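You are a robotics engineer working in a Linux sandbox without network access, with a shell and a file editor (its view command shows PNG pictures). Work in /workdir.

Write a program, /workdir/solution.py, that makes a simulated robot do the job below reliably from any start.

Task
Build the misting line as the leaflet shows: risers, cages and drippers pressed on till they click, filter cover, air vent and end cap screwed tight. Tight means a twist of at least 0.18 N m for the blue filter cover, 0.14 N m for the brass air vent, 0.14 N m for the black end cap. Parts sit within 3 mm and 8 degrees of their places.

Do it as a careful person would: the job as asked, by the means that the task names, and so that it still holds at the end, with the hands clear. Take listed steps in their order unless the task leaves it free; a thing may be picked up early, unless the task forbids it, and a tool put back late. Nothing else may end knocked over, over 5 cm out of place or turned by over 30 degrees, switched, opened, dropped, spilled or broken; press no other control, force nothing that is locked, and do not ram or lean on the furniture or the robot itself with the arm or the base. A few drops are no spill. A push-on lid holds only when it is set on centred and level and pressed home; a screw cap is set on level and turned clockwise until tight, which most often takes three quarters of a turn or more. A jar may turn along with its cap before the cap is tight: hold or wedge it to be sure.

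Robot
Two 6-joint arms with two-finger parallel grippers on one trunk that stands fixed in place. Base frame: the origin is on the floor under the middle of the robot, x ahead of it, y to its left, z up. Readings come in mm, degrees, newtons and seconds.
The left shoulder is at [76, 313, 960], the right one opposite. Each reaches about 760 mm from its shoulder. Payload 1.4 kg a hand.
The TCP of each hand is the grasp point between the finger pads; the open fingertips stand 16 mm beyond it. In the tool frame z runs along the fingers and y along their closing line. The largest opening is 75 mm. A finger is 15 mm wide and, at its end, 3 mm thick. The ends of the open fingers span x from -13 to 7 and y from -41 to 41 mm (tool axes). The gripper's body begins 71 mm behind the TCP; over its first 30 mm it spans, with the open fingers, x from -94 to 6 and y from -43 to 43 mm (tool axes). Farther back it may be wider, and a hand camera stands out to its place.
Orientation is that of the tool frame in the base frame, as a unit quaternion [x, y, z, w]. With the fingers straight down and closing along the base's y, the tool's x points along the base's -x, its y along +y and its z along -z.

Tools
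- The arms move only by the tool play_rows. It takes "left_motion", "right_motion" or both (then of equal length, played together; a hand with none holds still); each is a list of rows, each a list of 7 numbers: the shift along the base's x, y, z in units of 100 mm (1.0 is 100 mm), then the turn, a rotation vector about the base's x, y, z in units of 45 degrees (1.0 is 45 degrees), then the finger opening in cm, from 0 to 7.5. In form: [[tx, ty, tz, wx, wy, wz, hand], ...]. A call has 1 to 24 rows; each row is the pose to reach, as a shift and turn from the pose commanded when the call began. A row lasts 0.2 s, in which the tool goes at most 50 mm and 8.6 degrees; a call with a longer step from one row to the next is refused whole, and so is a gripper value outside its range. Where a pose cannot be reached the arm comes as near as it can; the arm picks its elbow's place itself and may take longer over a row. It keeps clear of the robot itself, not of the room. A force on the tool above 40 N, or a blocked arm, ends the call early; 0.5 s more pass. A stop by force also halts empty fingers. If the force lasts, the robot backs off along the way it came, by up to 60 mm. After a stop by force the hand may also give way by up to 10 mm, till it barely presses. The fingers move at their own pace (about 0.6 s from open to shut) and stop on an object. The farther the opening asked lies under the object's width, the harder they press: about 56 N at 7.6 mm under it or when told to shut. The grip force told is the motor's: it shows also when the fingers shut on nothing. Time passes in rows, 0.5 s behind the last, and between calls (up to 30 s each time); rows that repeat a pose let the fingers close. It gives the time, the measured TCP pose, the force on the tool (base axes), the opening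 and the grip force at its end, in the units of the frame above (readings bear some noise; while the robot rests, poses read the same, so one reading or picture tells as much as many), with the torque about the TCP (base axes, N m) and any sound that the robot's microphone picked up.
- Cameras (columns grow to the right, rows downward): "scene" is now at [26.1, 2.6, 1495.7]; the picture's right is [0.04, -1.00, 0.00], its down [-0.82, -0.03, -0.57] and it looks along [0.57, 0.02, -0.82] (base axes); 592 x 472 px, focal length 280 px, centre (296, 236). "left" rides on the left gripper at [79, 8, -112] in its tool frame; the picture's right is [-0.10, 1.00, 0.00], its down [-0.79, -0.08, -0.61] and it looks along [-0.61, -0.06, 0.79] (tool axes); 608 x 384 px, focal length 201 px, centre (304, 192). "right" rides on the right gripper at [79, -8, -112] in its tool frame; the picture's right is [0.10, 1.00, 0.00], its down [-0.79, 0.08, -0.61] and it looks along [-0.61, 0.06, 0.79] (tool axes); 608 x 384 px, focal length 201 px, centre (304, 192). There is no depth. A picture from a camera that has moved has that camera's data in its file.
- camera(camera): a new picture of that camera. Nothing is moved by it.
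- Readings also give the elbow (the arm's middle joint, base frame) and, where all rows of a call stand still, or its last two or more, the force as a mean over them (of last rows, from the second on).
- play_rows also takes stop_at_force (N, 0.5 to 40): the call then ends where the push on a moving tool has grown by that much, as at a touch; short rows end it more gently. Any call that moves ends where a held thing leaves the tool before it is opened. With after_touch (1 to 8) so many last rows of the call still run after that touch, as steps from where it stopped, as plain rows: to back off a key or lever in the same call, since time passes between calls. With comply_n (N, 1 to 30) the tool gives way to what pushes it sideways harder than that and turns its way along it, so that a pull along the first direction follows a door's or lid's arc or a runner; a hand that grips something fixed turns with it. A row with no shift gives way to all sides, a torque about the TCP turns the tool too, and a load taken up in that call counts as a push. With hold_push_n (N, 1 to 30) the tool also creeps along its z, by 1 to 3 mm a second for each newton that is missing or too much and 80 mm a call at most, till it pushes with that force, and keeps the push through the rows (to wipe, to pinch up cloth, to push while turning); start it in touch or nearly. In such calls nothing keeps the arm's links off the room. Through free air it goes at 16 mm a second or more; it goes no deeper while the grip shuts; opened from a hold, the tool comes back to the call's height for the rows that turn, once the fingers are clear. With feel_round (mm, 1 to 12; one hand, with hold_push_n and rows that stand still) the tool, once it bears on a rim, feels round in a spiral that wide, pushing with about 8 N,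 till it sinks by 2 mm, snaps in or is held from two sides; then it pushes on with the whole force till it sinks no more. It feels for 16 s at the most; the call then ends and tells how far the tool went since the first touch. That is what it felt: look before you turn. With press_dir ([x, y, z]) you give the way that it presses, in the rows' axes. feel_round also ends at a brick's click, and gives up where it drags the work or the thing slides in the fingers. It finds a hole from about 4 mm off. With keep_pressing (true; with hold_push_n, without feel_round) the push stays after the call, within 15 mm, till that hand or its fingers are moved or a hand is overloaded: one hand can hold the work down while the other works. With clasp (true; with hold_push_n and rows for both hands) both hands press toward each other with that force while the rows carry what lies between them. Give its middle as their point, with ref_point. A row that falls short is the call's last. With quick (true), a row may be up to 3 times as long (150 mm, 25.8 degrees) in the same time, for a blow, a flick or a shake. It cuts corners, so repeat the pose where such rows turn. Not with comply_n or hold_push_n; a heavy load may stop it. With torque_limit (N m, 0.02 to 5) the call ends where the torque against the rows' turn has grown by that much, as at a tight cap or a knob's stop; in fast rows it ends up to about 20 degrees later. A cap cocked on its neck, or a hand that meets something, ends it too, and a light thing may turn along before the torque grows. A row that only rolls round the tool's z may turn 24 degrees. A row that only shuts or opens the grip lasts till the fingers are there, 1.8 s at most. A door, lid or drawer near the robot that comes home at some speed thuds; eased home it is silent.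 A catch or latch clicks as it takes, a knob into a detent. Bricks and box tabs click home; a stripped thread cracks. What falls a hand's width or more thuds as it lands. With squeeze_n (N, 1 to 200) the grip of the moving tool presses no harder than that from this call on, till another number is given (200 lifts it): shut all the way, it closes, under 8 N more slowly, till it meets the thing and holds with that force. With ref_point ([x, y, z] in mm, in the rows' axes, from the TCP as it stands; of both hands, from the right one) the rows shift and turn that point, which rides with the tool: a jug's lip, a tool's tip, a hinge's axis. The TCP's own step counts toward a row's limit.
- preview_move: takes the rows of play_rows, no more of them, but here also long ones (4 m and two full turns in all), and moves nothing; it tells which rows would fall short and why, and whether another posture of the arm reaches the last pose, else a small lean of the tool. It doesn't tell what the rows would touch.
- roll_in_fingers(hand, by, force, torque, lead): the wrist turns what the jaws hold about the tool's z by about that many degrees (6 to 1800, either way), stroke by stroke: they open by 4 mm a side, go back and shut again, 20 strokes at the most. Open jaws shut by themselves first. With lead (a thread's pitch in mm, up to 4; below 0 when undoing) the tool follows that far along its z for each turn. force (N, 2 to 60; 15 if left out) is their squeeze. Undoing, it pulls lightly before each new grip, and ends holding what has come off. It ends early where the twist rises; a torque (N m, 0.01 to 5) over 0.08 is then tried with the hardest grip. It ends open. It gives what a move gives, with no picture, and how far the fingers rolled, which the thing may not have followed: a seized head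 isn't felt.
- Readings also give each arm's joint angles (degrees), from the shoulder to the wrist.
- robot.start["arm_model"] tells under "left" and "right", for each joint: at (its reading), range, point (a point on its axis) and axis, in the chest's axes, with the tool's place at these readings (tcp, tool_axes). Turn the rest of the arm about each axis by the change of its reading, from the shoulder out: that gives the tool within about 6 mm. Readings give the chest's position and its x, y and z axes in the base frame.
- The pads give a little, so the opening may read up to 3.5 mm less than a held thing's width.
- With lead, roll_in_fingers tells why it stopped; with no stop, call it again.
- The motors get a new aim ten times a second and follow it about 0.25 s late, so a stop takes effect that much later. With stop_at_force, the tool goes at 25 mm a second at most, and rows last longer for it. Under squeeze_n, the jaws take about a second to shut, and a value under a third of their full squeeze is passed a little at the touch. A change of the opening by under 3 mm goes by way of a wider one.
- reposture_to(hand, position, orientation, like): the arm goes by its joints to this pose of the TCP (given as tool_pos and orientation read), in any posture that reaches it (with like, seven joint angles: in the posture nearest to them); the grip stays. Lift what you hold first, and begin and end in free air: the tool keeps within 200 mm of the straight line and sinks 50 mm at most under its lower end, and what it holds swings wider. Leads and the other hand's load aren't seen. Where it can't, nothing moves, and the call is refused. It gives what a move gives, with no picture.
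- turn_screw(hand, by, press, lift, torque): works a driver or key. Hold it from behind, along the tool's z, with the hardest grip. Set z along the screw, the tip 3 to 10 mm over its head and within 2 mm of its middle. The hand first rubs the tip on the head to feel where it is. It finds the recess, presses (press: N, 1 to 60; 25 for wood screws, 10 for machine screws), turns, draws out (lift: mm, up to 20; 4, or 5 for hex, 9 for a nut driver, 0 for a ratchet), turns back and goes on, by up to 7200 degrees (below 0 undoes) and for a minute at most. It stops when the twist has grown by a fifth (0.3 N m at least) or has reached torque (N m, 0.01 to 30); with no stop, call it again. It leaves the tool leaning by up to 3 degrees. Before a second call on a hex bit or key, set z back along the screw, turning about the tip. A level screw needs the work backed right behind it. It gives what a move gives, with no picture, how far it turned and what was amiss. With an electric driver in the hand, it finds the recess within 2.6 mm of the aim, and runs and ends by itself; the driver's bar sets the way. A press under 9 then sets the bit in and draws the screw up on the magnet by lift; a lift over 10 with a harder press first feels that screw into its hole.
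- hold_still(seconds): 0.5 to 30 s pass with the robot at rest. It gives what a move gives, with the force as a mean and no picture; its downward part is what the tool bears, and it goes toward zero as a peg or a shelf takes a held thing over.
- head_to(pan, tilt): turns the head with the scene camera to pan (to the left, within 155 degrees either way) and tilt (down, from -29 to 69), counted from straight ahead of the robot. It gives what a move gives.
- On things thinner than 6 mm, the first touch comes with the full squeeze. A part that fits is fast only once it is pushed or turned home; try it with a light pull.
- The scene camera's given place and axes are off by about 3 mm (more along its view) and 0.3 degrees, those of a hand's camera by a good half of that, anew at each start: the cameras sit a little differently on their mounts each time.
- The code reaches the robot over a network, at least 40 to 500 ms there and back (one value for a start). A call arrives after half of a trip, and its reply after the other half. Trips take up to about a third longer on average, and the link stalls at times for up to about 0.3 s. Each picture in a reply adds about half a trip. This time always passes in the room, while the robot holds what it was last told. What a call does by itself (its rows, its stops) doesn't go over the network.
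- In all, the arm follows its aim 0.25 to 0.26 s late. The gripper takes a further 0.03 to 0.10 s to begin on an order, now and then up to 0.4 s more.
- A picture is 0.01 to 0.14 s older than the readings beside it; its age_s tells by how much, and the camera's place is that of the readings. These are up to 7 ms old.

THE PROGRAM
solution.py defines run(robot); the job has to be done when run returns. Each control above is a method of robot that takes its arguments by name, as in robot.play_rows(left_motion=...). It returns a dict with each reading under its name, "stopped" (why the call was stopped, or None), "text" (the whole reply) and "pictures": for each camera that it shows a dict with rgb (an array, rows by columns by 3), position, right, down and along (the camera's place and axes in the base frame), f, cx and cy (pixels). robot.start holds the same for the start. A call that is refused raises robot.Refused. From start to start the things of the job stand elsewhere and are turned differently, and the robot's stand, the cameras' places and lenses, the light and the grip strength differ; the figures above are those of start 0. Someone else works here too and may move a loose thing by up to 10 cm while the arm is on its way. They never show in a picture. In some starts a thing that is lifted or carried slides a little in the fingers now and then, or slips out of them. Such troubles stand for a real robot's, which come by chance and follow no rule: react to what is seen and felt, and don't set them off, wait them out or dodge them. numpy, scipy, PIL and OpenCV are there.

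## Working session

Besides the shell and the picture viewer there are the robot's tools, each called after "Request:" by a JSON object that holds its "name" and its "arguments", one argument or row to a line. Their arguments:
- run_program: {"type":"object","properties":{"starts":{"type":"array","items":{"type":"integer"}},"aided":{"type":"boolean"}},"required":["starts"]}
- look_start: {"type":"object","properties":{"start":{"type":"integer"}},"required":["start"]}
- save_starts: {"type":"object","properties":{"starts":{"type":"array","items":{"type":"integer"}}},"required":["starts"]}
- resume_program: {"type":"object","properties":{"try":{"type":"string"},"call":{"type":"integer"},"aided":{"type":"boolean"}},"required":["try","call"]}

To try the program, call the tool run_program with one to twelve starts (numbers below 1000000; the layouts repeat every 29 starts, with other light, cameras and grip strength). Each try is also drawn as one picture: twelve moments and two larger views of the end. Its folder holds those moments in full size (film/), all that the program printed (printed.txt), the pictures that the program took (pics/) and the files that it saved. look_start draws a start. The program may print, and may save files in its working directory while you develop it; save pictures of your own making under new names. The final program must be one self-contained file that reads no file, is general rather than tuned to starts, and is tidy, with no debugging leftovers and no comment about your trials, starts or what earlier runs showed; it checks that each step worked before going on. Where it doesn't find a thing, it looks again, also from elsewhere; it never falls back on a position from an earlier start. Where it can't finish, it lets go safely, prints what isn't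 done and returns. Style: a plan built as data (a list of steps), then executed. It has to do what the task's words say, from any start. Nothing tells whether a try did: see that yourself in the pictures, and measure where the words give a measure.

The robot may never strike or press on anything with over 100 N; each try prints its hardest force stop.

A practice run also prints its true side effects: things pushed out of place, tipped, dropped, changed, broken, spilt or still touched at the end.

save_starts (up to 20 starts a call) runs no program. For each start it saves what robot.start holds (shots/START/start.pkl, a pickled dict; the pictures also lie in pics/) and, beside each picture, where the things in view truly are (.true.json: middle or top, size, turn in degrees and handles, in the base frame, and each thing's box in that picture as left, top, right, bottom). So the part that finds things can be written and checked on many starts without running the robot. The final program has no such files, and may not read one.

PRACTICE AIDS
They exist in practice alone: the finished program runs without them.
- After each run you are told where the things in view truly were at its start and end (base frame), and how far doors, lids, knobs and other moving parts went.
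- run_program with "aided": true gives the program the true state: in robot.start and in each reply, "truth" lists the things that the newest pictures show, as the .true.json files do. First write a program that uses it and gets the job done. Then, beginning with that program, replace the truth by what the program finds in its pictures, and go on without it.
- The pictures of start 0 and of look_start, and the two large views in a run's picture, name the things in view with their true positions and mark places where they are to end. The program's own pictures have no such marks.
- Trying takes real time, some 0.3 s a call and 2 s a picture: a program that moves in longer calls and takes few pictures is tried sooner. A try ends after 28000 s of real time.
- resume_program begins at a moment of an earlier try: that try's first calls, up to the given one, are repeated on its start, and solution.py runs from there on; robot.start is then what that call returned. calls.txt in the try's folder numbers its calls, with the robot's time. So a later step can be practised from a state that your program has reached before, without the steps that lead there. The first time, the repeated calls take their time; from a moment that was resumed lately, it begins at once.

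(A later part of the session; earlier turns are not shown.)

```bash
cd /workdir/dev; cat drive.py; cat ../tmp/solution_drive.py; cat ../tmp/solution_inject2.py; cat final.sh; ls ../runs/041_start5 ../runs/041_start5/state ../runs/041_start7/state ../runs/041_start2/state
```

```text
"""dev driver: logs to log.txt, snapshots before each look and step"""
from harness import *
from main import *
LOG=None; G=None
def fmt(v):
    if isinstance(v,Body): return f'{v.kind}:{v.score or 0:.2f}'
    if isinstance(v,np.ndarray): return '['+' '.join(f'{x:.2f}'.rstrip('0').rstrip('.') if abs(x)<.995 else f'{x:.1f}' for x in v.ravel())+']'
    if isinstance(v,(float,np.floating)): return f'{v:.2f}'
    return str(v)
def note(tag,**k):
    print(f'  [{G.robot.n}] {tag}',' '.join(f'{a}={fmt(b)}' for a,b in k.items() if b is not None and not(isinstance(b,str) and not b)),file=LOG,flush=True)
_look=Rig.look
def look(self,arm=None):
    if isinstance(self.robot,Logged): snapshot(self,None)
    return _look(self,arm)
Rig.look=look
def fix(g):
    g.__class__=Fitter
    if not hasattr(g,'parts'): g.parts={'manifold':g.world.line}
    g.heard=''; g.surveyed=True
    for a in g.arms:
        if not hasattr(a,'gripped'): a.gripped=a.load and a.load.local
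        if not hasattr(a,'lead'): a.lead=np.zeros(6)
        a.fingers.pieces,a.rest=hand_shape(a.width)
    for b in g.world.bodies:
        b.pieces=SHAPES[b.kind]
        if not hasattr(b,'home'): b.home=None
        for k,v in (('fallen',False),('tumbled',False),('lost_at',np.array([550,0,740.]))):
            if not hasattr(b,k): setattr(b,k,v)
    for k in PACKED: g.parts[k]=g.world.of_kind(k)[0]
    for b in g.world.members:
        if isinstance(b,Body) and b.slack is not None and np.ndim(b.slack)==1: b.slack=np.diag(b.slack**2)
    return g
def begin(robot,state=None):
    global LOG,G
    LOG=open('log.txt','w'); main.note=note
    G=fix(restore(robot,*state)) if state else Fitter(Logged(robot))
    return G
def drive(robot,state=None,steps=None):
    g=begin(robot,state); t0=time.time(); c0=time.process_time()
    try:
        if not state: g.survey(); note('survey',missing=[b.kind for b in g.world.bodies if not b.known])
        for step in PLAN:
            if step.name in g.parts or steps and not any(s in step.name for s in steps) or step.host not in g.parts: continue
            snapshot(g,None); print(f'## {step.name} state {g.robot.n} t={g.robot.last["t"]} real={time.time()-t0:.0f} cpu={time.process_time()-c0:.0f}',file=LOG,flush=True)
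            if not g.carry_out(step):
                print('NOT DONE',step.name)
                g.leave()
        snapshot(g,None)
        g.leave()
    except Exception: traceback.print_exc(file=sys.stdout); traceback.print_exc(file=LOG)
    print(f'## end state {g.robot.n} t={g.robot.last["t"]} real={time.time()-t0:.0f} cpu={time.process_time()-c0:.0f}',file=LOG,flush=True)
    g.robot.save()
import sys; sys.path.insert(0,'/workdir/dev')
from drive import drive
def run(robot): drive(robot)
import sys; sys.path.insert(0,'/workdir/dev')
from inject2 import inject
def run(robot): inject(robot,['blue riser','cage'],['riser','cage'])
#!/bin/bash
# builds the self-contained solution.py
cd /workdir/dev; ./build.sh; grep -v '# DEV$' main.py | cat -s > /dev/null
python3 - <<'P'
import re,ast,collections
s=''.join(l for l in open('/workdir/dev/main.py') if not l.rstrip().endswith('# DEV'))
s=re.sub(r'\n{4,}','\n\n\n',s).rstrip()+'\n'
open('/workdir/solution.py','w').write(s)
t=ast.parse(s); words=collections.Counter(re.findall(r'[A-Za-z_]\w*',s))
names={n.name for n in ast.walk(t) if isinstance(n,(ast.FunctionDef,ast.ClassDef))}|{n.id for n in ast.walk(t) if isinstance(n,ast.Name)}|{n.attr for n in ast.walk(t) if isinstance(n,ast.Attribute) and isinstance(n.ctx,ast.Store)}|{a.arg for n in ast.walk(t) if isinstance(n,ast.arguments) for a in n.args}
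import builtins
print('once:',[n for n in names if words[n]==1 and not hasattr(builtins,n)])
print('lines',s.count('\n'),'long:',[(i+1,len(l)) for i,l in enumerate(s.split('\n')) if len(l)>120])
P
../runs/041_start2/state:
102.pkl
104.pkl
106.pkl
108.pkl
110.pkl
112.pkl
114.pkl
116.pkl
12.pkl
122.pkl
129.pkl
132.pkl
137.pkl
14.pkl
141.pkl
145.pkl
146.pkl
147.pkl
153.pkl
158.pkl
16.pkl
165.pkl
167.pkl
169.pkl
17.pkl
171.pkl
174.pkl
176.pkl
178.pkl
180.pkl
182.pkl
184.pkl
186.pkl
188.pkl
19.pkl
199.pkl
202.pkl
213.pkl
214.pkl
219.pkl
223.pkl
230.pkl
232.pkl
234.pkl
236.pkl
238.pkl
240.pkl
242.pkl
244.pkl
246.pkl
249.pkl
25.pkl
254.pkl
261.pkl
263.pkl
265.pkl
268.pkl
270.pkl
272.pkl
274.pkl
277.pkl
279.pkl
281.pkl
283.pkl
285.pkl
287.pkl
290.pkl
293.pkl
296.pkl
298.pkl
3.pkl
300.pkl
302.pkl
304.pkl
306.pkl
31.pkl
311.pkl
316.pkl
319.pkl
323.pkl
335.pkl
336.pkl
339.pkl
343.pkl
349.pkl
356.pkl
358.pkl
360.pkl
362.pkl
364.pkl
366.pkl
368.pkl
370.pkl
375.pkl
38.pkl
380.pkl
384.pkl
392.pkl
397.pkl
399.pkl
40.pkl
401.pkl
403.pkl
405.pkl
407.pkl
409.pkl
413.pkl
417.pkl
42.pkl
421.pkl
425.pkl
427.pkl
44.pkl
447.pkl
448.pkl
449.pkl
454.pkl
46.pkl
460.pkl
469.pkl
471.pkl
473.pkl
475.pkl
477.pkl
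479.pkl
48.pkl
481.pkl
485.pkl
490.pkl
494.pkl
497.pkl
5.pkl
50.pkl
501.pkl
506.pkl
510.pkl
511.pkl
513.pkl
52.pkl
59.pkl
63.pkl
66.pkl
69.pkl
7.pkl
77.pkl
81.pkl
82.pkl
84.pkl
9.pkl
90.pkl
95.pkl

../runs/041_start5:
calls.txt
film
film.png
log.pkl
log.txt
pics
printed.txt
solution.py
state

../runs/041_start5/state:
101.pkl
103.pkl
108.pkl
113.pkl
12.pkl
120.pkl
121.pkl
126.pkl
132.pkl
139.pkl
14.pkl
141.pkl
143.pkl
145.pkl
147.pkl
149.pkl
151.pkl
153.pkl
158.pkl
16.pkl
163.pkl
167.pkl
17.pkl
175.pkl
179.pkl
184.pkl
19.pkl
190.pkl
193.pkl
197.pkl
209.pkl
222.pkl
229.pkl
233.pkl
24.pkl
243.pkl
268.pkl
27.pkl
3.pkl
317.pkl
34.pkl
347.pkl
348.pkl
349.pkl
354.pkl
36.pkl
360.pkl
367.pkl
369.pkl
371.pkl
373.pkl
375.pkl
377.pkl
379.pkl
38.pkl
381.pkl
387.pkl
391.pkl
394.pkl
40.pkl
400.pkl
403.pkl
405.pkl
407.pkl
409.pkl
411.pkl
413.pkl
415.pkl
417.pkl
42.pkl
422.pkl
427.pkl
431.pkl
435.pkl
44.pkl
443.pkl
447.pkl
455.pkl
46.pkl
471.pkl
48.pkl
49.pkl
492.pkl
5.pkl
51.pkl
513.pkl
53.pkl
535.pkl
55.pkl
559.pkl
58.pkl
581.pkl
603.pkl
61.pkl
621.pkl
622.pkl
625.pkl
63.pkl
630.pkl
635.pkl
642.pkl
644.pkl
646.pkl
648.pkl
65.pkl
650.pkl
652.pkl
654.pkl
656.pkl
662.pkl
667.pkl
67.pkl
670.pkl
673.pkl
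686.pkl
69.pkl
698.pkl
699.pkl
7.pkl
702.pkl
707.pkl
71.pkl
713.pkl
720.pkl
722.pkl
724.pkl
726.pkl
728.pkl
73.pkl
730.pkl
732.pkl
734.pkl
740.pkl
745.pkl
748.pkl
75.pkl
754.pkl
757.pkl
759.pkl
761.pkl
763.pkl
765.pkl
767.pkl
769.pkl
773.pkl
78.pkl
780.pkl
784.pkl
788.pkl
793.pkl
80.pkl
803.pkl
804.pkl
808.pkl
811.pkl
819.pkl
82.pkl
828.pkl
830.pkl
832.pkl
834.pkl
836.pkl
838.pkl
84.pkl
840.pkl
844.pkl
850.pkl
854.pkl
857.pkl
86.pkl
862.pkl
870.pkl
874.pkl
875.pkl
877.pkl
89.pkl
9.pkl
91.pkl
93.pkl
95.pkl
97.pkl
99.pkl

../runs/041_start7/state:
101.pkl
107.pkl
111.pkl
112.pkl
114.pkl
119.pkl
12.pkl
124.pkl
131.pkl
133.pkl
135.pkl
137.pkl
139.pkl
14.pkl
141.pkl
143.pkl
145.pkl
150.pkl
156.pkl
16.pkl
160.pkl
166.pkl
17.pkl
170.pkl
176.pkl
181.pkl
184.pkl
19.pkl
190.pkl
205.pkl
213.pkl
217.pkl
229.pkl
256.pkl
26.pkl
292.pkl
3.pkl
307.pkl
308.pkl
309.pkl
314.pkl
319.pkl
32.pkl
326.pkl
328.pkl
330.pkl
332.pkl
334.pkl
336.pkl
338.pkl
340.pkl
346.pkl
351.pkl
354.pkl
361.pkl
364.pkl
366.pkl
368.pkl
370.pkl
372.pkl
374.pkl
376.pkl
379.pkl
385.pkl
39.pkl
390.pkl
394.pkl
398.pkl
399.pkl
406.pkl
41.pkl
410.pkl
419.pkl
43.pkl
441.pkl
45.pkl
466.pkl
47.pkl
49.pkl
491.pkl
5.pkl
51.pkl
517.pkl
53.pkl
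531.pkl
532.pkl
536.pkl
54.pkl
540.pkl
545.pkl
552.pkl
554.pkl
556.pkl
558.pkl
560.pkl
562.pkl
564.pkl
566.pkl
571.pkl
576.pkl
579.pkl
582.pkl
594.pkl
595.pkl
598.pkl
60.pkl
604.pkl
609.pkl
616.pkl
618.pkl
620.pkl
622.pkl
624.pkl
626.pkl
628.pkl
630.pkl
636.pkl
64.pkl
640.pkl
643.pkl
646.pkl
656.pkl
657.pkl
658.pkl
665.pkl
670.pkl
678.pkl
680.pkl
682.pkl
684.pkl
686.pkl
688.pkl
690.pkl
694.pkl
698.pkl
7.pkl
702.pkl
705.pkl
709.pkl
71.pkl
716.pkl
720.pkl
721.pkl
73.pkl
75.pkl
77.pkl
79.pkl
81.pkl
83.pkl
85.pkl
9.pkl
90.pkl
95.pkl
99.pkl
```

```bash
cd /workdir/dev; cat src/7_handling.py
```

```text
# ---------------------------------------------------------------- picking and placing

# A hold is the pose of a part in the tool's frame; start and end are the hand's headings at the ends of a carry.
Way = namedtuple("Way", "cost part arm hold start end")
SWINGS = np.radians([0, 6, -6, 12, -12, 25, -25, 40, -40, 55, -55, 70, -70, 90, -90])
TILTS = np.radians([35, 40, 30, 45, 25, 50, 55, 20, 58, 61, 63, 65, 67])
ANY_TILTS = np.radians([side * tilt for tilt in (90, 75, 105, 60, 120, 50, 135, 150, 35) for side in (1, -1)])
CANTS = np.radians([0, -30, 30])
CROSSWISE = np.radians([90, -90, 135, -135, 45, -45])       # ways to lay a part down for a new grip
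AWKWARD = 2.8   # the cost from which a carry in two stages is considered
GAPE = 13       # how much wider than a part the fingers open to take it
PARTING = 8     # and to let it go


def holding(kind, tilt, cant=0.0):
    """The hold on an upright part of fingers that lean like that; canted fingers take it lower."""
    R = tool_axes(0, tilt, cant)
    return inverse(pose(UP * (GRIPS[kind][0] - 5 * abs(cant)) - R @ PINCH, R))


def bringing(hold, foot, heading):
    """The tool's pose that sets a part, held like that, upright with its foot there."""
    R = tool_axes(heading, 0)
    R = aiming(R @ hold[:3, 2], UP) @ R
    return pose(foot - R @ hold[:3, 3], R)


def fit_to_insert(hold):
    """Whether a hold is square, and from the part's top."""
    return abs(hold[1, 2]) < 0.1 and hold[0, 2] < 0 and hold[2, 2] < -0.3


def laid(part, spot, yaw, lean):
    """The pose of a part that leans like that and touches the table, with its middle over a spot."""
    T = pose(R=rot(UP * yaw) @ rot([0, lean, 0])) @ pose(-UP * height_of(part.kind) / 2)
    return pose(spot - UP * part.corners(T)[:, 2].min()) @ T


def remembered(stance):
    """The same function of a hand, a part and a hold, worked out only once for each."""
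    known = {}

    def lookup(arm, part, hold):
        key = (arm, part, hold.tobytes())
        if key not in known:
            known[key] = stance(arm, part, hold)
        return known[key]
    return lookup


def headroom(part):
    """How far a part rises above its pinch."""
    return part.corners(part.footing())[:, 2].max() - carry(part.footing(), UP * GRIPS[part.kind][0])[2]


class Handler(Rig):
    """Picks parts up and brings them to places."""

    def ease(self, arm, T, width, ignore, rise, bend=0):
        """How awkward it is to come straight down to a pose: 0 at best, None if it can't be done."""
        q = arm.angles(T)
        top = None if q is None else arm.angles(raised(T, rise), q)
        if top is None or q[2] < bend:
            return None
        points, share = hand_points(round(width), arm.mount[1, 3]), 1.5
        need = np.minimum(0.2 + 0.12 * np.linalg.norm(points - PINCH - points * [0, 1, 0], axis=1), 11)
        for height in (0, 12, 30, 55, 85):
            share = min(share, (self.world.room(carry(raised(T, height), points), ignore) / need).min())
            if share < 0.5:
                return None
        return 1.5 - share + (max(0.0, 62 - min(q[2], top[2]) / DEG) / 24) ** 2

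    @staticmethod
    def headings(arm, hold, place):
        """The headings to try for a part at a place, the cheapest first, each with its cost."""
        ahead = arm.chain.heading(place[:3, 3])
        if place[2, 2] == 1:
            return [(0.25 * abs(swing), ahead + swing + np.arctan(hold[1, 2] / hold[0, 2])) for swing in SWINGS]
        poses = [(place @ bringing(hold, 0, heading), heading) for heading in np.radians(range(0, 360, 7))]
        return sorted((2 * abs(T[2, 1]) + 0.25 * np.arccos(np.cos(heading_of(T) - ahead)), heading)
                      for T, heading in poses if T[2, 2] < -0.35 and abs(T[2, 1]) < 0.45)

    def stance(self, arm, part, hold, place, gape=GAPE, rise=40):
        """The cost and the heading of the best way to hold the part at a place, or None."""
        best = None
        for cost, heading in self.headings(arm, hold, place):
            if best and cost > best[0]:
                break
            awkward = self.ease(arm, place @ bringing(hold, 0, heading), GRIPS[part.kind][1] + gape, [part], rise)
            if awkward is not None and (not best or cost + awkward < best[0]):
                best = (cost + awkward, heading)
        return best

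    def at(self, place=None):
        """Gives the stances of a hand, a part and a hold at a place, or where the part is."""
        def stance(arm, part, hold):
            return self.stance(arm, part, hold, part.footing() if place is None else place)
        return remembered(stance)

    def way(self, parts, beginning, ending, cant=0.0, tilts=TILTS):
        """The best Way to carry one of the parts; beginning and ending give the stances at its two ends."""
        best = None
        for tilt, arm in itertools.product(tilts, self.arms):
            cost, hold = 0.6 * abs(abs(tilt) - tilts[0]), holding(parts[0].kind, tilt, cant)
            if best and cost > best.cost:
                continue
            starts = [(beginning(arm, part, hold), part) for part in parts]
            start, part = min([pair for pair in starts if pair[0]], key=lambda pair: pair[0], default=(None, None))
            end = start and ending(arm, part, hold)
            if end and (not best or cost + start[0] + end[0] < best.cost):
                best = Way(cost + start[0] + end[0], part, arm, hold, start[1], end[1])
        return best

    def stock(self, kind):
        return [part for part in self.world.of_kind(kind) if part.known and not part.fitted]

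    def around(self, spot):
        """Pictures of a spot from one side after another."""
        arms = sorted(self.arms, key=lambda arm: np.linalg.norm(arm.chain.points[0] - spot))
        swings = np.radians([-40, 0, 40, -70, 70, -20, 20] + self.world.rng.uniform(-10, 10, 7))
        return filter(None, (self.look_at(arm, spot, 190, swing) for arm in arms for swing in swings))

    def views(self, spots):
        """Pictures of some spots, then of the whole table: with the head's camera, and with the hands'."""
        for spot in spots:
            yield from itertools.islice(self.around(spot), 1)
        for pan, tilt in HEAD_POSES:
            for arm in self.arms:
                self.park(arm)
            self.turn_head(pan, tilt)
            yield self.recognise(self.look())
        for arm, lookouts in zip(self.arms, LOOKOUTS):
            for x, y in lookouts:
                yield from filter(None, [self.look_at(arm, carry(self.world.line.pose, [x, y, 0]), 230)])

    def search(self, kind):
        """Looks around until there is a part of a kind to take, and until any that has fallen is found."""
        parts, examined = self.world.of_kind(kind), []
        for view in self.views([np.r_[part.lost_at[:2], TABLE] for part in parts if part.fallen]):
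            for part in parts:
                for spot in traces(view, part)[:2] + [part.lost_at] if part.fallen else ():
                    if part.fallen and all(np.linalg.norm(spot - other) > 25 for other in examined):
                        examined.append(spot)
                        self.examine(part, spot)
            if self.stock(kind) and not any(part.fallen for part in parts):
                return
        for part in parts:      # what wasn't found as fallen may stand, and the other way round
            part.fallen = not (part.known or part.fallen)
        if not self.stock(kind):
            raise Trouble(f"no {kind} is in sight")

    def examine(self, part, spot):
        """Looks at a spot from several sides, to see whether a fallen part is there, and how it lies."""
        views, clear, lost_at = [], 0, part.lost_at
        for view in self.around(spot):
            views.append(view)
            to = spot - view.pose[:3, 3]
            clear += cast(view.solids, view.pose[:3, 3], unit([to]))[0][0] > np.linalg.norm(to) - 20
            if clear == 3:
                break
        place = locate(views, part, spot) if len(views) > 1 else None
        note('examine', spot=spot, views=len(views), found=place is not None, fit=np.array(part.dbg[1:]) if len(views) > 1 else None, foot=place if place is None else place[:3, 3], axis=place if place is None else place[:3, 2])  # DEV
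        if place is not None and self.world.could_rest(part, place):
            part.tumble(place)
            scores = [part.score or 0 for _ in itertools.islice(self.around(part.corners().mean(0)), 3)]
            note('verify', scores=np.array(scores), foot=part.pose[:3, 3] if part.known else None, axis=part.pose[:3, 2] if part.known else None)  # DEV
            if part.known and max(scores, default=0) > 0.42:
                return part.stand()
            part.local, part.fallen, part.lost_at = None, True, lost_at

    def free_places(self, part, lying=False):
        """Places on the table with room around them, those in easiest reach of both hands first.

        Each is a pair of poses: where the part is let go, and where it comes to rest.
        """
        spots = np.array([(x, y, TABLE) for x in range(370, 560, 15) for y in range(-300, 301, 15)], float)
        room = np.min([self.world.room(spots + [x, y, 8], [part], floor=False)
                       for x, y in ((0, 0), (-25, 0), (0, 22), (0, -22))], axis=0)
        spots = spots[room > 27]
        while len(spots):
            spot = spots[np.argmin(np.linalg.norm(spots[:, :2] - [430, 0], axis=1))]
            spots = spots[np.linalg.norm(spots - spot, axis=1) > 55]
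            yield (pose(spot),) * 2
            for yaw in CROSSWISE if lying else ():
                level, tipped = (laid(part, spot, yaw, lean * DEG) for lean in (90, 120))
                if self.world.room(part.corners(level), [part], floor=False).min() > 12:
                    yield from ((level, level), (tipped, level))

    def stopovers(self, part, here, ending, cant):
        """Carries by way of the table: the cost of each, its first Way, and the place where that ends."""
        tilts = ANY_TILTS if part.tumbled else TILTS
        if self.way([part], here, lambda *_: (0, 0), cant, tilts):
            for place, rest in itertools.islice(self.free_places(part, part.tumbled), 70):
                first = self.way([part], here, self.at(place), cant, tilts)
                second = first and self.way([part], self.at(rest), ending)
                if second:
                    yield first.cost + second.cost + 0.5 + abs(cant) + (place is not rest), first, place

    def route(self, parts, ending):
        """The best Way for one of the parts. Where one carry is too awkward, it ends at a place on the table."""
        here, ending = self.at(), remembered(ending)
        direct = self.way(parts, here, ending)
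        best = (direct.cost if direct else np.inf, direct, None)
        for cant, part in itertools.product(CANTS, parts):
            if best[0] > AWKWARD + 2 * (part.tumbled and best[2] is not None):
                options = itertools.islice(self.stopovers(part, here, ending, cant), 5 if part.tumbled else 1)
                best = min([best, *options], key=lambda option: option[0])
        if best[1] is None:
            raise Trouble(f"no way to bring a {parts[0].kind} to its place")
        return best[1:]

    def approach(self, way):
        """Brings the open fingers down around a part."""
        part, arm, width = way.part, way.arm, GRIPS[way.part.kind][1]
        above = headroom(part) + 22

        def target(height=0.0):
            return raised(part.footing() @ bringing(way.hold, 0, way.start), height)

        self.clear_for(arm)
        self.travel(arm, target(above + 6), width + GAPE)
        planned = part.pose[:3, 3]
        self.recognise(self.look(arm))
        note('hover', part=part, moved=part.pose[:3, 3] - planned if part.known else None)  # DEV
        if not part.known or part.misses or np.linalg.norm(part.pose[:3, 3] - planned) > 8:
            raise Trouble(f"the {part.kind} isn't where it was")
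        self.settle(arm, target(above), 1.5, 5)
        self.move(arm, target(7), 12)
        self.settle(arm, target(1), 1.0, 1.5)
        self.look(arm)
        note('around', part=part, off=gap(arm.pose, target())[:3])  # DEV
        if part.missed():
            part.sure = False
            raise Trouble(f"the {part.kind} isn't between the fingers")
        if not self.settle(arm, target(), 0.8, 0.9, 11):
            raise Trouble(f"the hand doesn't come to rest at the {part.kind}")
        note('rest', off=gap(arm.pose, target())[:3], elbow=arm.q[2] / DEG)  # DEV

    def pick(self, way):
        part, arm = way.part, way.arm
        self.approach(way)
        local, opening, canted = inverse(arm.pose) @ part.pose, arm.opening, abs(way.hold[1, 2]) > 0.1
        self.grip(arm, 0, 200)
        note('grip', width=arm.width)  # DEV
        if abs(arm.width + 1.4 - GRIPS[part.kind][1]) > (2.4 if fit_to_insert(way.hold) else 8):
            self.grip(arm, opening)
            self.rise(arm, part)
            part.lose(fallen=True)
            raise Trouble(f"the grip on the {part.kind} is wrong")
        if part.parent and part.parent.kind in PACKED:
            part.parent.loosen(spread(1.5, 0, 0, 1))
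        arm.hold(part, local, canted)
        self.move(arm, raised(arm.pose, 24), 8)
        self.inspect(arm)

    def inspect(self, arm):
        """Makes sure that the hand still holds its part, and measures how."""
        part = arm.load
        before = part.local  # DEV
        if arm.width < GRIPS[part.kind][1] / 2:
            raise Trouble(f"the {part.kind} has slipped out")
        self.look(arm)
        if part.missed():
            note('unseen', part=part)  # DEV
            part.put(arm, arm.gripped, part.slack / 9, 4 * part.slack)
            self.look(arm)
            part.slack = part.slack / 4
        note('held', part=part, width=arm.width, shift=gap(before, part.local) * [1, 1, 1, 57, 57, 57])  # DEV

    def open_on(self, arm, part):
        self.relax(arm)
        self.grip(arm, max(GRIPS[part.kind][1], arm.width) + PARTING)
        arm.load = None

    def rise(self, arm, part):
        """Lifts the open fingers off a part, and looks at it."""
        self.move(arm, raised(arm.pose, headroom(part) + 25), 10)
        self.look(arm)

    def set_down(self, arm, place, heading, trusted=True):
        """Lets the held part go on the table. Unless it is trusted and seen to stand, it is to be examined anew."""
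        def target(height):
            return raised(place @ bringing(part.local, 0, heading), height)

        part = arm.load
        self.travel(arm, target(22))
        self.inspect(arm)
        self.move(arm, target(3), 8)
        self.settle(arm, target(2), 3, 2)
        self.push(arm, arm.nodded(arm.here(), TABLE - part.corners()[:, 2].min()), 1.5)
        self.open_on(arm, part)
        part.tumble(pose([*part.pose[:2, 3], place[2, 3]], place[:3, :3]))
        part.stand()
        self.rise(arm, part)
        if part.tumbled or part.missed() or not trusted:
            part.lose(fallen=True)
```

```bash
cd /workdir/dev; cat src/8_job.py
```

```text
# ---------------------------------------------------------------- fitting

# One part to fit. Its socket is on the manifold, x from the filter, or on the part of an earlier step.
# The part's foot enters the socket at the height mouth and ends at the height seat.
Step = namedtuple("Step", "name kind host x mouth seat fastening twist", defaults=[0.0])
LAY, CLICK, SCREW = "lay", "click", "screw"
THREAD, PITCH = 6, 2        # how far a cap comes down while it is screwed on, in all and in a turn
TWIST_MARGIN = 0.3          # what the joints' friction may add to a torque reading
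ATTEMPTS = 9
STROKE = np.radians(np.arange(-60, 61, 5))
SEARCH = np.mgrid[-4:4.1:0.2, -4:4.1:0.2].reshape(2, -1).T


class Fitter(Handler):
    """Carries out the steps."""

    def __init__(self, robot):
        super().__init__(robot)
        self.parts = {kind: self.world.of_kind(kind)[0] for kind in ("manifold", *PACKED)}

    def socket(self, step, height):
        return carry(self.parts[step.host].pose, [step.x, 0, height])

    def placing(self, step, part):
        """The part's pose from its seat."""
        return pose((-step.x, 0, -step.seat)) @ inverse(self.parts[step.host].pose) @ part.pose

    def overhang(self, step):
        """How far the parts fitted before stand out of the socket."""
        mouth = self.socket(step, step.mouth)
        return max([0] + [part.pose[2, 3] + height_of(part.kind) - mouth[2] for part in self.world.bodies
                          if part.fitted and np.linalg.norm(part.pose[:2, 3] - mouth[:2]) < 10])

    def ending(self, step):
        def stance(arm, part, hold):
            rise = step.mouth - step.seat + self.overhang(step) + 26
            best = self.stance(arm, part, hold, pose(self.socket(step, step.seat)), PARTING, rise)
            if best and step.fastening == SCREW:
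                low, high = self.stroke(arm, part, hold, step, best[1])
                return (best[0] + 2 / (high - low), best[1]) if high - low > 24 * DEG else None
            return best
        return stance

    def fetch(self, step):
        """Gets a part for the step into a hand, by way of the table where no hand reaches both places."""
        for arm in self.arms:
            if arm.load:
                stance = fit_to_insert(arm.load.local) and self.ending(step)(arm, arm.load, arm.load.local)
                if stance:
                    return arm, stance[1]
                self.put_back(arm)
        for _ in range(3):
            if not self.stock(step.kind) or any(part.fallen for part in self.world.of_kind(step.kind)):
                self.search(step.kind)
            way, place = self.route(self.stock(step.kind), self.ending(step))
            note('way', arm=way.arm.side, cost=way.cost, angles=np.degrees([np.arccos(-way.hold[2, 2]), *way[4:]]), place=place if place is None else np.r_[place[:3, 3], place[:3, 2]], sign=-way.hold[0, 2])  # DEV
            self.pick(way)
            if place is None:
                return way.arm, way.end
            self.set_down(way.arm, place, way.end)
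        raise Trouble(f"the {step.kind} can't be brought to its place")

    def put_back(self, arm):
        """Puts the held part into its holder, or on a free spot of the table."""
        part = arm.load
        note('put back', part=part)  # DEV
        if part.home and part.home[0].known:
            holder, (x, _, seat) = part.home[0], part.home[1][:3, 3]
            step = Step("", part.kind, holder.kind, x, height_of(holder.kind), seat, LAY)
            stance = self.ending(step)(arm, part, part.local)
            if stance:
                self.insert(arm, step, stance[1])
                self.push_home(arm, step)
                self.open_on(arm, part)
                part.put(*part.home, IN_HOLE)
                return self.rise(arm, part)
        for place, _ in itertools.chain(self.free_places(part), self.free_places(part, lying=True)):
            stance = self.stance(arm, part, part.local, place)
            if stance:
                return self.set_down(arm, place, stance[1], trusted=False)
        raise Trouble(f"there is no place to put the {part.kind} down")

    def insert(self, arm, step, heading):
        """Brings the held part over its socket and into the mouth."""
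        def target(height):
            return bringing(arm.load.local, self.socket(step, step.mouth) + UP * height, heading)

        clear, self.heard = self.overhang(step), ""
        self.travel(arm, target(clear + 24))
        self.inspect(arm)
        if clear:
            self.move(arm, target(clear + 9), 10)
            self.settle(arm, target(clear + 5), 1.0, 2.5)
        self.move(arm, target(8), 8)
        self.settle(arm, target(4.5), 1.2, 2.5, 3)
        chance, drift = np.exp(-0.5 * ((SEARCH @ rot(UP * heading)[:2, :2] / [1.2, 0.7]) ** 2).sum(1)), np.zeros(2)
        for count in range(14):
            if count % 2 == 0:
                self.inspect(arm)
            self.dbg = self.socket(step, step.mouth)  # DEV
            aim = SEARCH[cv2.GaussianBlur(chance.reshape(41, 41), (0, 0), 2.5).argmax()] - drift
            landed = self.tap(arm, self.socket(step, step.mouth) + [*aim, 0], heading, min(step.mouth - step.seat, 6))
            if landed is None:
                return
            chance *= 1 - 0.7 * np.exp(-(np.linalg.norm(SEARCH - aim - landed, axis=1) / 0.7) ** 4)
            drift += (np.clip(landed, -2, 2) - drift) / min(count + 2, 4)
        self.move(arm, target(clear + 24), 10)
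        if step.name:
            self.put_back(arm)
        raise Trouble(f"the {step.kind} doesn't go in")

    def tap(self, arm, mouth, heading, depth):
        """Touches the part down lightly. If it stays on the rim, lifts it again and tells where it landed."""
        def place():
            return arm.load.pose[:3, 3] - mouth

        landing = arm.angles(bringing(arm.load.local, mouth, heading), arm.here(), margin=0.1)
        if landing is None:
            raise Trouble("out of reach")
        self.settle(arm, lambda: arm.pose_at(arm.nodded(landing, np.clip(place()[2], 2.5, 5))), 0.45, 1.5, 4)
        aim = place()  # DEV
        self.nod(arm, -place()[2] - 3.5)
        touched = place()
        if touched[2] > -0.55 * depth:
            self.push(arm, arm.nodded(arm.here(), -max(touched[2], 0)), 1.5)
        pressed = place()
        note('in' if pressed[2] < -0.55 * depth else 'rim', aim=aim, nod=touched, at=pressed, want=(mouth - self.dbg)[:2], force=arm.force, elbow=arm.q[2] / DEG)  # DEV
        if pressed[2] < -0.55 * depth:
            return None
        self.relax(arm)
        self.nod(arm, 4.5 - place()[2])
        return (0.7 * touched + 0.3 * pressed)[:2]

    def push_home(self, arm, step, regrip=True):
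        """Presses the part straight down, a little harder each time, until it has clicked or is seen to be down."""
        def down():
            place = self.placing(step, part)[:3, 3] - UP * rest
            return np.hypot(*place[:2]) < 2.8 and place[2] < (4.5 if step.fastening == LAY else 2.8)

        part, rest, clicks = arm.load, THREAD * (step.fastening == SCREW), step.fastening == CLICK
        seated = bringing(part.local, self.socket(step, step.seat + rest), heading_of(arm.pose))
        self.follow(arm, arm.straight(arm.here(), raised(seated, 2), 5, 0.1), bearing=0.5)
        for force in (2, 4, 7):
            self.push(arm, arm.angles(seated, arm.here(), margin=-1), force)
            if not clicks:
                self.look(arm)
            note('push', n=force, at=self.placing(step, part)[:3, 3] - UP * rest, force=arm.force, heard=self.heard, part=part)  # DEV
            if "snap" in self.heard if clicks else down():
                return
            if force > 2 and (not clicks or self.placing(step, part)[2, 3] > 6):
                break
        if clicks and regrip:
            self.inspect(arm)
            if down() and (part.score or 0) > 0.5:      # it is cocked in its hole, and rights itself when let go
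                self.open_on(arm, part)
                self.grip(arm, 0)
                arm.hold(part, inverse(arm.pose) @ pose(self.socket(step, step.seat + 1)))
                note('regrip', width=arm.width)  # DEV
                return self.push_home(arm, step, regrip=False)
        raise Trouble(f"the {step.kind} doesn't go home")

    def stroke(self, arm, cap, hold, step, heading):
        """The headings between which the hand can swing about a cap, with room and with its elbow bent."""
        free = [self.ease(arm, bringing(hold, self.socket(step, step.seat), heading + swing),
                          GRIPS[cap.kind][1] + PARTING, [cap], 12, 42 * DEG) is not None for swing in STROKE]
        middle = len(STROKE) // 2
        left, right = ((side + [False]).index(False) for side in (free[middle + 1:], free[middle - 1::-1]))
        return heading + STROKE[middle - right], heading + STROKE[middle + left]

    def swing(self, arm, cap, hold, end, speed, **options):
        """Swings the hand about a cap, to a heading; slowly where the elbow has far to go."""
        start, q = heading_of(arm.pose), arm.here()
        for rows in abs(end - start) / speed / DEG * np.array([1, 1.4, 2]):
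            headings = start + (end - start) * eased(rows)
            path = arm.along(q, [bringing(hold, cap.pose[:3, 3], heading) for heading in headings])
            if path is None or np.abs(np.diff(path, axis=0))[:, 2].max() < 0.75 * speed * DEG:
                break
        return self.follow(arm, path and path + path[-1:] * 2, **options)

    def screw(self, arm, step, cap):
        """Turns a cap clockwise, stroke by stroke, until it is tight. The fingers begin and end open."""
        hold, turned = holding(cap.kind, np.arccos(-arm.pose[2, 2])), 0
        low, high = self.stroke(arm, cap, hold, step, heading_of(arm.pose))
        note('stroke', range=np.degrees([low, high]), tilt=np.arccos(-arm.pose[2, 2]) / DEG)  # DEV
        if high - low < 19 * DEG:
            raise Trouble(f"there is no room to turn the {cap.kind}")
        for count in range(int(1700 * DEG / (high - low + 0.1) * 1.3)):
            self.swing(arm, cap, hold, high, 7)
            if count < 2 or count % 4 == 0:
                self.look(arm)
            self.settle(arm, bringing(hold, cap.pose[:3, 3], high), 1.5, 2.5, 3)
            self.grip(arm, 0)
            if abs(arm.width + 1.4 - GRIPS[cap.kind][1]) > 3:
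                self.open_on(arm, cap)
                raise Trouble(f"the grip on the {cap.kind} is wrong")
            start, tight = heading_of(arm.pose), False
            while not tight and heading_of(arm.pose) > low + 12 * DEG:
                if not self.swing(arm, cap, hold, low + 3 * DEG, 5, lead=0, bearing=1.5,
                                  torque_limit=0.3 if turned > 800 * DEG else 0.45)["stopped"]:
                    break
                tight = self.tighten(arm, step, cap, low)
            turn = start - heading_of(arm.pose)
            turned += turn
            note('turn', turned=turned / DEG, part=cap, at=self.placing(step, cap)[:3, 3], off=carry(arm.pose, PINCH) - carry(cap.pose, UP * GRIPS[cap.kind][0]), torque=arm.torque, force=arm.force, w=arm.width)  # DEV
            cap.local = raised(cap.local, -min(PITCH * turn / (2 * np.pi), max(self.placing(step, cap)[2, 3], 0)))
            cap.loosen(spread(0, 0.3, 0))
            self.open_on(arm, cap)
            if tight:
                return
        raise Trouble(f"the {cap.kind} doesn't get tight")

    def tighten(self, arm, step, cap, low):
        """Turns on by small steps. Tells whether the twist has risen well above what is asked."""
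        for count in range(10):
            if heading_of(arm.pose) < low or count > 3 and arm.torque[2] < 0.15:
                break
            nudge = gap(arm.pose, swung(arm.pose, cap.pose[:3, 3], -2.5 * DEG))
            self.send(arm, [nudge / 2] + [nudge] * 4)
            note('tighten', heading=heading_of(arm.pose) / DEG, torque=arm.torque, heard=self.heard)  # DEV
            if arm.torque[2] > step.twist + TWIST_MARGIN:
                return True
        return False

    def begun(self, step):
        """The Way to a cap that an earlier attempt has left on its thread, or None."""
        caps = [cap for cap in self.stock(step.kind) if step.fastening == SCREW and not cap.held
                and np.linalg.norm(self.placing(step, cap)[:3, 3] - UP * THREAD / 2) < THREAD]
        return self.way(caps, self.at(), self.ending(step)) if caps else None

    def fit(self, step):
        host, seat, way = self.parts[step.host], pose((step.x, 0, step.seat)), self.begun(step)
        if way:
            arm, part = way.arm, way.part
            self.approach(way)
        else:
            arm, heading = self.fetch(step)
            part = arm.load
            self.insert(arm, step, heading)
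            self.push_home(arm, step)
            self.open_on(arm, part)
            part.put(host, raised(seat, THREAD), spread(0.3, 0.7, 1), spread(0.5, 1.5, 2))
        if step.fastening == SCREW:
            self.screw(arm, step, part)
        part.put(host, seat, spread(0.4, 1, 1.5), spread(2, 5, 5))
        if step.fastening == CLICK:
            self.accept(step, part)
        self.rise(arm, part)
        note('left', part=part, at=self.placing(step, part)[:3, 3], lean=np.degrees(self.placing(step, part)[:2, 2]))  # DEV
        if not part.fitted:
            self.confirm(arm, step, part)

    def accept(self, step, part):
        part.fitted, self.parts[step.name] = True, part
        seat = part.local if step.fastening == LAY else pose((step.x, 0, step.seat))
        part.put(part.parent, seat, spread(0.3, 0.3, 0.7))

    def confirm(self, arm, step, part):
        """Makes sure by sight that a part which has been let go sits in its place."""
        for again in (True, False):
            place = self.placing(step, part)
            if (part.score or 0) > 0.33 and np.linalg.norm(place[:3, 3]) < 3 and place[2, 2] > np.cos(8 * DEG):
                return self.accept(step, part)
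            if again:
                self.rise(arm, part)
        if part.missed():
            part.lose(fallen=True)
        raise Trouble(f"the {step.kind} doesn't sit in its place")

    def recover(self, empty):
        """After a trouble: notes what has been lost, lifts the hands clear and, if asked, empties them."""
        for arm in self.arms:
            if arm.load and arm.width < GRIPS[arm.load.kind][1] / 2:
                note('LOST', part=arm.load, at=arm.load.pose[:3, 3], heard=self.heard)  # DEV
                part, arm.load = arm.load, None
                part.lose(fallen=True)
                self.open_on(arm, part)
            if self.world.room(carry(arm.pose, arm.points()), [arm.load]).min() < 20:
                self.relax(arm)
                if not arm.load and arm.opening == 0:
                    self.grip(arm, max(arm.width + PARTING, 20))
                floor = carry(arm.pose, arm.points())[:, 2].min() + 40
                self.follow(arm, self.lifted(arm, arm.here(), arm.points(), floor))
                self.recognise(self.look(arm))
            if arm.load and empty:
                self.put_back(arm)

    def carry_out(self, step):
        """Tries a step until it has worked, or too often. Tells whether it is done."""
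        for attempt in range(ATTEMPTS):
            try:
                if attempt:
                    self.recover(empty=attempt % 2 == 0)
                if not self.surveyed:
                    self.survey()
                if step.name not in self.parts:
                    self.fit(step)
                return True
            except Trouble as trouble:
                print(f"{step.name}: {trouble}")
                note('trouble', step=step.name, what=str(trouble), heard=self.heard)  # DEV
        return False

    def leave(self):
        """Puts down what the hands still hold, and takes them clear of everything."""
        for arm in self.arms:
            for last in (False, False, True):
                try:
                    if arm.load and last:
                        self.open_on(arm, arm.load)
                    self.recover(empty=True)
                    self.park(arm)
                    break
                except Trouble as trouble:
                    print(f"{arm.side} hand: {trouble}")


COLOURS = {"green": GREEN_PORT, "yellow": YELLOW_PORT, "blue": BLUE_PORT}
PLAN = [
    Step("seal", "seal", "manifold", FILTER, 72, 55.5, LAY),
    Step("screen", "screen", "manifold", FILTER, 72, 55, LAY),
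    Step("cover", "cover", "manifold", FILTER, 72, 60, SCREW, 0.18),
    Step("end cap", "end cap", "manifold", END, 64, 52, SCREW, 0.14),
    Step("vent", "vent", "manifold", VENT, 63, 51.5, SCREW, 0.14),
    *[Step(f"dripper {n + 1}", "dripper", "manifold", x, 62, 48.5, CLICK) for n, x in enumerate(RED_PORTS)],
    *[Step(f"{colour} riser", f"{colour} riser", "manifold", x, 62, 48.5, CLICK) for colour, x in COLOURS.items()],
    *[Step(f"{colour} nozzle", "nozzle", f"{colour} riser", 0, 87.8, 78.3, LAY) for colour in COLOURS],
    *[Step(f"{colour} spinner", "spinner", f"{colour} nozzle", 0, 28.1, 20, LAY) for colour in COLOURS],
    *[Step(f"{colour} cage", "cage", f"{colour} riser", 0, 87.8, 78.3, CLICK) for colour in COLOURS],
]


def run(robot):
    fitter = Fitter(robot)
    left = list(itertools.dropwhile(fitter.carry_out, PLAN))
    fitter.leave()
    print("Not done: " + ", ".join(step.name for step in left) if left else "The misting line is built.")
```

```bash
cd /workdir/dev; cat src/6_rig.py; sed -n 95,219p src/5_arm.py
```

```text
# ---------------------------------------------------------------- moving and looking

HEAD_POSES = ((0, 52), (8, 56), (-8, 48))
# For each hand, the places that it looks at, in the manifold's frame.
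LOOKOUTS = (((80, -90), (-70, -90), (170, -170), (-90, 40), (130, 40)),
            ((320, -90), (480, -20), (230, -170), (480, -170), (330, 50)))


class Trouble(Exception):
    """Something went wrong that another attempt may mend."""


class Rig:
    """The robot's controls, kept in step with the model."""

    def __init__(self, robot):
        self.robot, self.world = robot, World()
        self.arms = [Arm(self.world, robot.start, side) for side in ("left", "right")]
        self.head, self.heard, self.surveyed = Body(self.world, "camera"), "", False

    def call(self, name, **arguments):
        try:
            reply = getattr(self.robot, name)(**arguments)
        except self.robot.Refused as refusal:
            raise Trouble(f"{name} was refused: {refusal}")
        if name != "camera":
            for arm in self.arms:
                arm.update(reply)
        self.heard += str(reply.get("heard", ""))
        return reply

    def turn_head(self, pan, tilt):
        self.call("head_to", pan=pan, tilt=tilt)
        self.head.local = None

    def look(self, arm=None):
        """Takes a picture with a hand's camera, or the head's, and corrects the model by it."""
        name = arm.side if arm else "scene"
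        picture = self.call("camera", camera=name)["pictures"][name]
        if arm:
            arm.pictured(picture)
        elif not self.head.known:
            self.head.put(None, picture_pose(picture), spread(2.5, 3.5, 0.35, 0.35))
        view = View(picture, arm.camera if arm else self.head)
        self.world.observe(view)
        return view

    def send(self, arm, steps, opening=None, **options):
        """Plays rows given as shift and turn from the commanded pose."""
        arm.opening = float(np.clip(arm.opening if opening is None else opening, 0, 75))
        rows = [[*map(float, np.r_[step[:3] / 100, step[3:] / (45 * DEG)]), arm.opening / 10] for step in steps]
        return self.call("play_rows", **{arm.side + "_motion": rows}, **options)

    def follow(self, arm, path, opening=None, lead=2.5, bearing=0, **options):
        """Moves through a list of joint readings; a stop on the way is a Trouble unless an option asks for one."""
        if path is None:
            raise Trouble("out of reach")
        for first in range(0, len(path), 24):
            aims = arm.aims(path[first:first + 24], lead)
            if bearing:
                aims[1:] = [q + arm.strain(q, bearing) for q in aims[1:]]
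            poses = [arm.chain.forward(q)[0] for q in aims]
            reply = self.send(arm, [gap(poses[0], T) for T in poses[1:]], opening, **options)
            arm.lead = aims[-1] - arm.here() if bearing else np.clip(aims[-1] - arm.here(), -FRICTION, FRICTION)
            if reply["stopped"]:
                arm.lead = np.zeros(6)
                if not options:
                    raise Trouble(f"the {arm.side} arm was stopped: {reply['stopped']}")
                break
        return reply

    def push(self, arm, q, force):
        """Aims at joint readings, and so far beyond them that the hand bears straight down there with the force."""
        start, strain = arm.here() + arm.lead, arm.strain(q, force)
        aim = q + strain + np.clip(strain, -FRICTION, FRICTION) * (STIFFNESS > 10)
        poses = [arm.chain.forward(start + (aim - start) * share)[0] for share in (0, *eased(4))]
        reply = self.send(arm, [gap(poses[0], T) for T in poses[1:]])
        arm.lead = aim - arm.here()
        if reply["stopped"]:
            raise Trouble(f"the {arm.side} arm was stopped: {reply['stopped']}")

    def nod(self, arm, rise):
        q = arm.here()
        self.follow(arm, [arm.nodded(q, rise * share) for share in eased(2)])

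    def relax(self, arm):
        """Takes the strain off the arm: the pose that it has becomes its aim."""
        self.call("reposture_to", hand=arm.side, position=arm.told[:3, 3].tolist(),
                  orientation=Rotation.from_matrix(arm.told[:3, :3]).as_quat().tolist(),
                  like=np.insert(arm.q / DEG, 2, 0).tolist())
        arm.lead = np.zeros(6)

    def move(self, arm, target, speed=30, opening=None, **options):
        return self.follow(arm, arm.straight(arm.here(), target, speed, margin=0.1), opening, **options)

    def settle(self, arm, target, level, height, tries=5):
        """Corrects the soft arm until it rests at the target, asking less with each try. Tells whether it does."""
        for count in range(tries + 1):
            error = gap(arm.pose, target() if callable(target) else target)
            off = max(np.hypot(*error[:2]) / level, abs(error[2]) / height, np.linalg.norm(error[3:]) / (1.2 * DEG))
            if off < 1 + max(count - 1, 0) * 0.3:
                return True
            if count < tries:
                self.move(arm, moved(arm.pose, error * [0.65, 0.65, 0.5, 0.4, 0.4, 0.4]), 10, lead=0)
        return False

    def grip(self, arm, opening, squeeze=None):
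        options = {"squeeze_n": squeeze} if squeeze else {}
        return self.send(arm, [np.zeros(6)] * 3, opening, **options)

    def travel(self, arm, target, opening=None):
        """Goes up, over and down to a pose in free air, above everything that stands loose."""
        world, q, goal = self.world, arm.here(), arm.angles(target, margin=0.3)
        points = arm.points(max(arm.width, opening or 0))
        tops = [body.corners()[:, 2].max() for body in world.bodies
                if body.known and body.kind != "leaflet" and not body.fitted and body is not arm.load]
        floor = max(tops, default=TABLE + 200) + 20
        if goal is None:
            raise Trouble("out of reach")
        for arch, extra in itertools.product((0, 70, 140), (0, 25, 50, 80, 120)):
            up, down = (self.lifted(arm, at, points, floor + extra) for at in (q, goal))
            over = arm.sweep(up[-1], down[-1], arch)
            if all(world.room(carry(arm.pose_at(at), points), [arm.load]).min() > 11 for at in over[1:-2]):
                if len(up) > 1:
                    self.follow(arm, up[1:])
                return self.follow(arm, arm.sweep(arm.here(), down[-1], arch) + down[::-1], opening)
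        raise Trouble("no free way")

    @staticmethod
    def lifted(arm, q, points, floor):
        """The way straight up from q until the points are above the floor, leaning forward where reach runs out."""
        T = arm.pose_at(q)
        rise = floor - carry(T, points)[:, 2].min()
        if rise > 3:
            for lean in (0, 5, 10, 20):
                top = moved(raised(T, rise), np.r_[0, 0, 0, -T[:3, 1] * lean * DEG])
                path = arm.straight(q, top)
                if path:
                    return [q] + path
        return [q]

    def park(self, arm):
        sign = 1 if arm.side == "left" else -1
        target = pose((320, 420 * sign, 1010), tool_axes(0, 25 * DEG))
        if np.linalg.norm(gap(arm.pose, target)[:3]) > 40:
            self.travel(arm, target)

    def clear_for(self, arm):
        for other in self.arms:
            if other is not arm:
                self.park(other)

    def viewpoint(self, arm, point, distance, swing):
        """A pose from which the hand's camera looks down at the point, past the fingers."""
        for tilt in (20, 30, 40, 50, 60):
            R = tool_axes(arm.chain.heading(point) + swing, tilt * DEG)
            sight = unit(R @ arm.mount[:3, :3] @ [0, -0.5, 1])
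            T = pose(point - sight * distance - R @ arm.mount[:3, 3], R)
            T = raised(T, max(0, TABLE + 125 - carry(T, arm.points())[:, 2].min()))
            for up, back in itertools.product((0, 40), (0, 40)):
                at = pose(-back * unit(sight * [1, 1, 0])) @ raised(T, up)
                if arm.angles(at) is not None and self.world.room(carry(at, arm.points()), [arm.load]).min() > 28:
                    return at
        return None

    def look_at(self, arm, point, distance, swing=0.0):
        target = self.viewpoint(arm, point, distance, swing)
        if target is None:
            return None
        self.clear_for(arm)
        self.travel(arm, target)
        return self.recognise(self.look(arm))

    def recognise(self, view):
        """Looks for all bodies that are missing or in doubt; those that are seen not to be there are given up."""
        world = self.world
        loose = [body for body in world.bodies if not (body.fitted or body.held or body is world.line and body.known)
                 and (body.kind not in PACKED or any(part.parent is body for part in world.bodies))]
        for body in loose:
            if body.known and body.misses > body.sure and not (body.parent and body.parent.misses):
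                body.not_at = [] if body.sure else body.not_at[-3:] + [body.pose[:2, 3]]
                body.lose()
            elif view.camera.parent and (body.score or 0) > 0.5:
                body.sure = True
        for body in loose:
            if body.fallen or body.tumbled and body.known:
                continue
            if body.home:
                if body.local is None and body.home[0].known and not world.find_at_home(view, body):
                    world.find(view, body)
            elif not body.known or body.missed() or not (body.sure or body.parent):
                world.find(view, body)
        return view

    def survey(self):
        """Finds the kit with the head's camera, then measures it, and the arms, with the hands' cameras."""
        world = self.world
        for arm in self.arms:
            self.park(arm)
        for pan, tilt in HEAD_POSES:
            self.turn_head(pan, tilt)
            self.recognise(self.look())
            if world.line.known:
                break
        else:
            raise Trouble("the manifold isn't in sight")
        for arm, spots in zip(self.arms, LOOKOUTS):
            for distance, spot in zip((300, 260, 230), spots):
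                self.look_at(arm, carry(world.line.pose, [*spot, 0]), distance)
        self.surveyed = True


        cov[play, play] += (1 - kept ** 2) * self.PLAY ** 2
        cov[play - 6, play - 6] += travel * (0.08 * DEG) ** 2
        if self.width is None or abs(reply[side + "_width"] - self.width) > 0.15:
            self.width = reply[side + "_width"]
            self.fingers.pieces, self.rest = hand_shape(self.width)
        self.refresh()

    def pictured(self, picture):
        """A picture's own pose is the newest reading; it also shows the bias of the others."""
        self.reading = picture_pose(picture) @ inverse(self.mount)
        self.pictures += 1
        self.bias = self.bias + (self.reading[:3, 3] - self.told[:3, 3] - self.bias) / min(self.pictures, 10)
        self.refresh()

    def bend(self, q):
        return self.errors[:6] + self.errors[6:12] + self.errors[12:18] * self.chain.weights(q)

    def refresh(self):
        bent, self.joints, self.axes = self.chain.forward(self.q + self.bend(self.q))
        self.joints += self.errors[18:]
        self.pose = pose(self.errors[18:]) @ bent @ inverse(self.chain.forward(self.q)[0]) @ self.reading

    def nudge(self, step):
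        self.errors += step
        self.refresh()

    def jacobian(self):
        J, twists = np.zeros((6, len(self.world.cov))), np.c_[np.cross(self.joints, self.axes), self.axes].T
        J[:, self.slot] = np.c_[twists, twists, twists * self.chain.weights(self.q), np.eye(6, 3)]
        return J

    def solids(self):
        return [(self.rest, self.pose), ([rod(VAGUE, *self.joints[i:i + 2], 55) for i in (1, 2)], np.eye(4))]

    def pose_at(self, q):
        return pose(self.errors[18:]) @ self.chain.forward(q + self.bend(q))[0]

    def angles(self, T, near=None, margin=1.0):
        """The joint readings at which the hand truly has the pose T, or None if that is too near a limit."""
        q = self.chain.solve(pose(-self.errors[18:]) @ T, None if near is None else near + self.bend(near))
        if q is not None:
            q = q - self.bend(q - self.bend(q))
            low, high = self.chain.limits.T + margin * np.radians([[3, 3, 18, 3, 8, 3], [-3, -3, -3, -3, -8, -3]])
            if (q > low).all() and (q < high).all():
                return q
        return None

    def here(self):
        q = self.angles(self.pose, self.q, margin=-1)
        return self.q if q is None else q

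    def aims(self, path, gain):
        """The present aim of the joints, and those along a path, which lead it by what friction takes."""
        q, lead = self.here(), self.lead
        aims = [q + lead]
        for goal in path:
            lead = np.clip(lead + gain * (goal - q), -FRICTION, FRICTION)
            aims.append(goal + lead)
            q = goal
        return aims

    def along(self, q, poses, margin=0.1):
        """Joint readings from q on through a list of poses, or None."""
        path = [q]
        for T in poses:
            path.append(self.angles(T, path[-1], margin))
            if path[-1] is None:
                return None
        return path[1:]

    def straight(self, q, target, speed=30, margin=0.3):
        start = self.pose_at(q)
        step = gap(start, target)
        rows = max(np.linalg.norm(step[:3]) / speed, np.linalg.norm(step[3:]) / (6.5 * DEG))
        return self.along(q, [moved(start, share * step) for share in eased(rows)], margin)

    def sweep(self, q, goal, arch=0):
        """Joint readings along an even turn of all joints from q to goal, on a way that arches up by so much."""
        def at(share):
            return self.nodded(q + (goal - q) * share, arch * np.sin(np.pi * share))

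        poses = [self.chain.forward(at(share))[0] for share in np.linspace(0, 1, 7)]
        steps = np.array([gap(a, b) for a, b in zip(poses, poses[1:])])
        rows = 6 * max(np.linalg.norm(steps[:, :3], axis=1).max() / 36,
                       np.linalg.norm(steps[:, 3:], axis=1).max() / (6.5 * DEG))
        return [at(share) for share in eased(rows)]

    def nodded(self, q, rise):
        """Joint readings with the hand that much higher, by the shoulder alone: no other joint can stick."""
        tool, points, axes = self.chain.forward(q)
        return q + np.eye(6)[1] * rise / np.cross(axes[1], tool[:3, 3] - points[1])[2]

    def strain(self, q, force):
        """How far the joints' aims must lead q for the hand to push down with that force at the pinch."""
        tool, points, axes = self.chain.forward(q)
        return np.cross(axes, carry(tool, PINCH) - points) @ -UP * force / 1000 / STIFFNESS

    def hold(self, part, local, canted=False):
        """The fingers have centred the part between them. It can still slide, and turn about the pinch."""
        def play(slide, side, roll, pitch):
            at_pinch = adjoint(pose(UP * GRIPS[part.kind][0]))
            return at_pinch @ np.diag([slide, side, slide, roll * DEG, pitch * DEG, 0]) ** 2 @ at_pinch.T

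        if canted:
            part.put(self, local, play(1.5, 1.5, 5, 5), play(3, 3, 12, 12))
        else:
            up = unit(local[:3, 2] * [1, 0, 1])
            part.put(self, pose(local[:3, 3] * [1, 0, 1], np.c_[np.cross([0, 1, 0], up), [0, 1, 0], up]),
                     play(0.6, 0.25, 1.0, 1.5), play(2.5, 0.2, 1.0, 6))
        self.load, self.gripped, part.fitted = part, part.local, False

    def points(self, width=None):
        """Points on the hand and on what it holds, in the tool's frame."""
        points = [hand_points(round(self.width if width is None else width), self.mount[1, 3])]
        if self.load:
            points.append(self.load.corners(self.load.local))
        return np.vstack(points)


def eased(rows):
    """Shares of a way, at most 1 / rows apart, that start and end gently."""
    steps = np.array([0.5] + [1] * max(int(rows), 1) + [0.6, 0.25])
    return steps.cumsum() / steps.sum()
```

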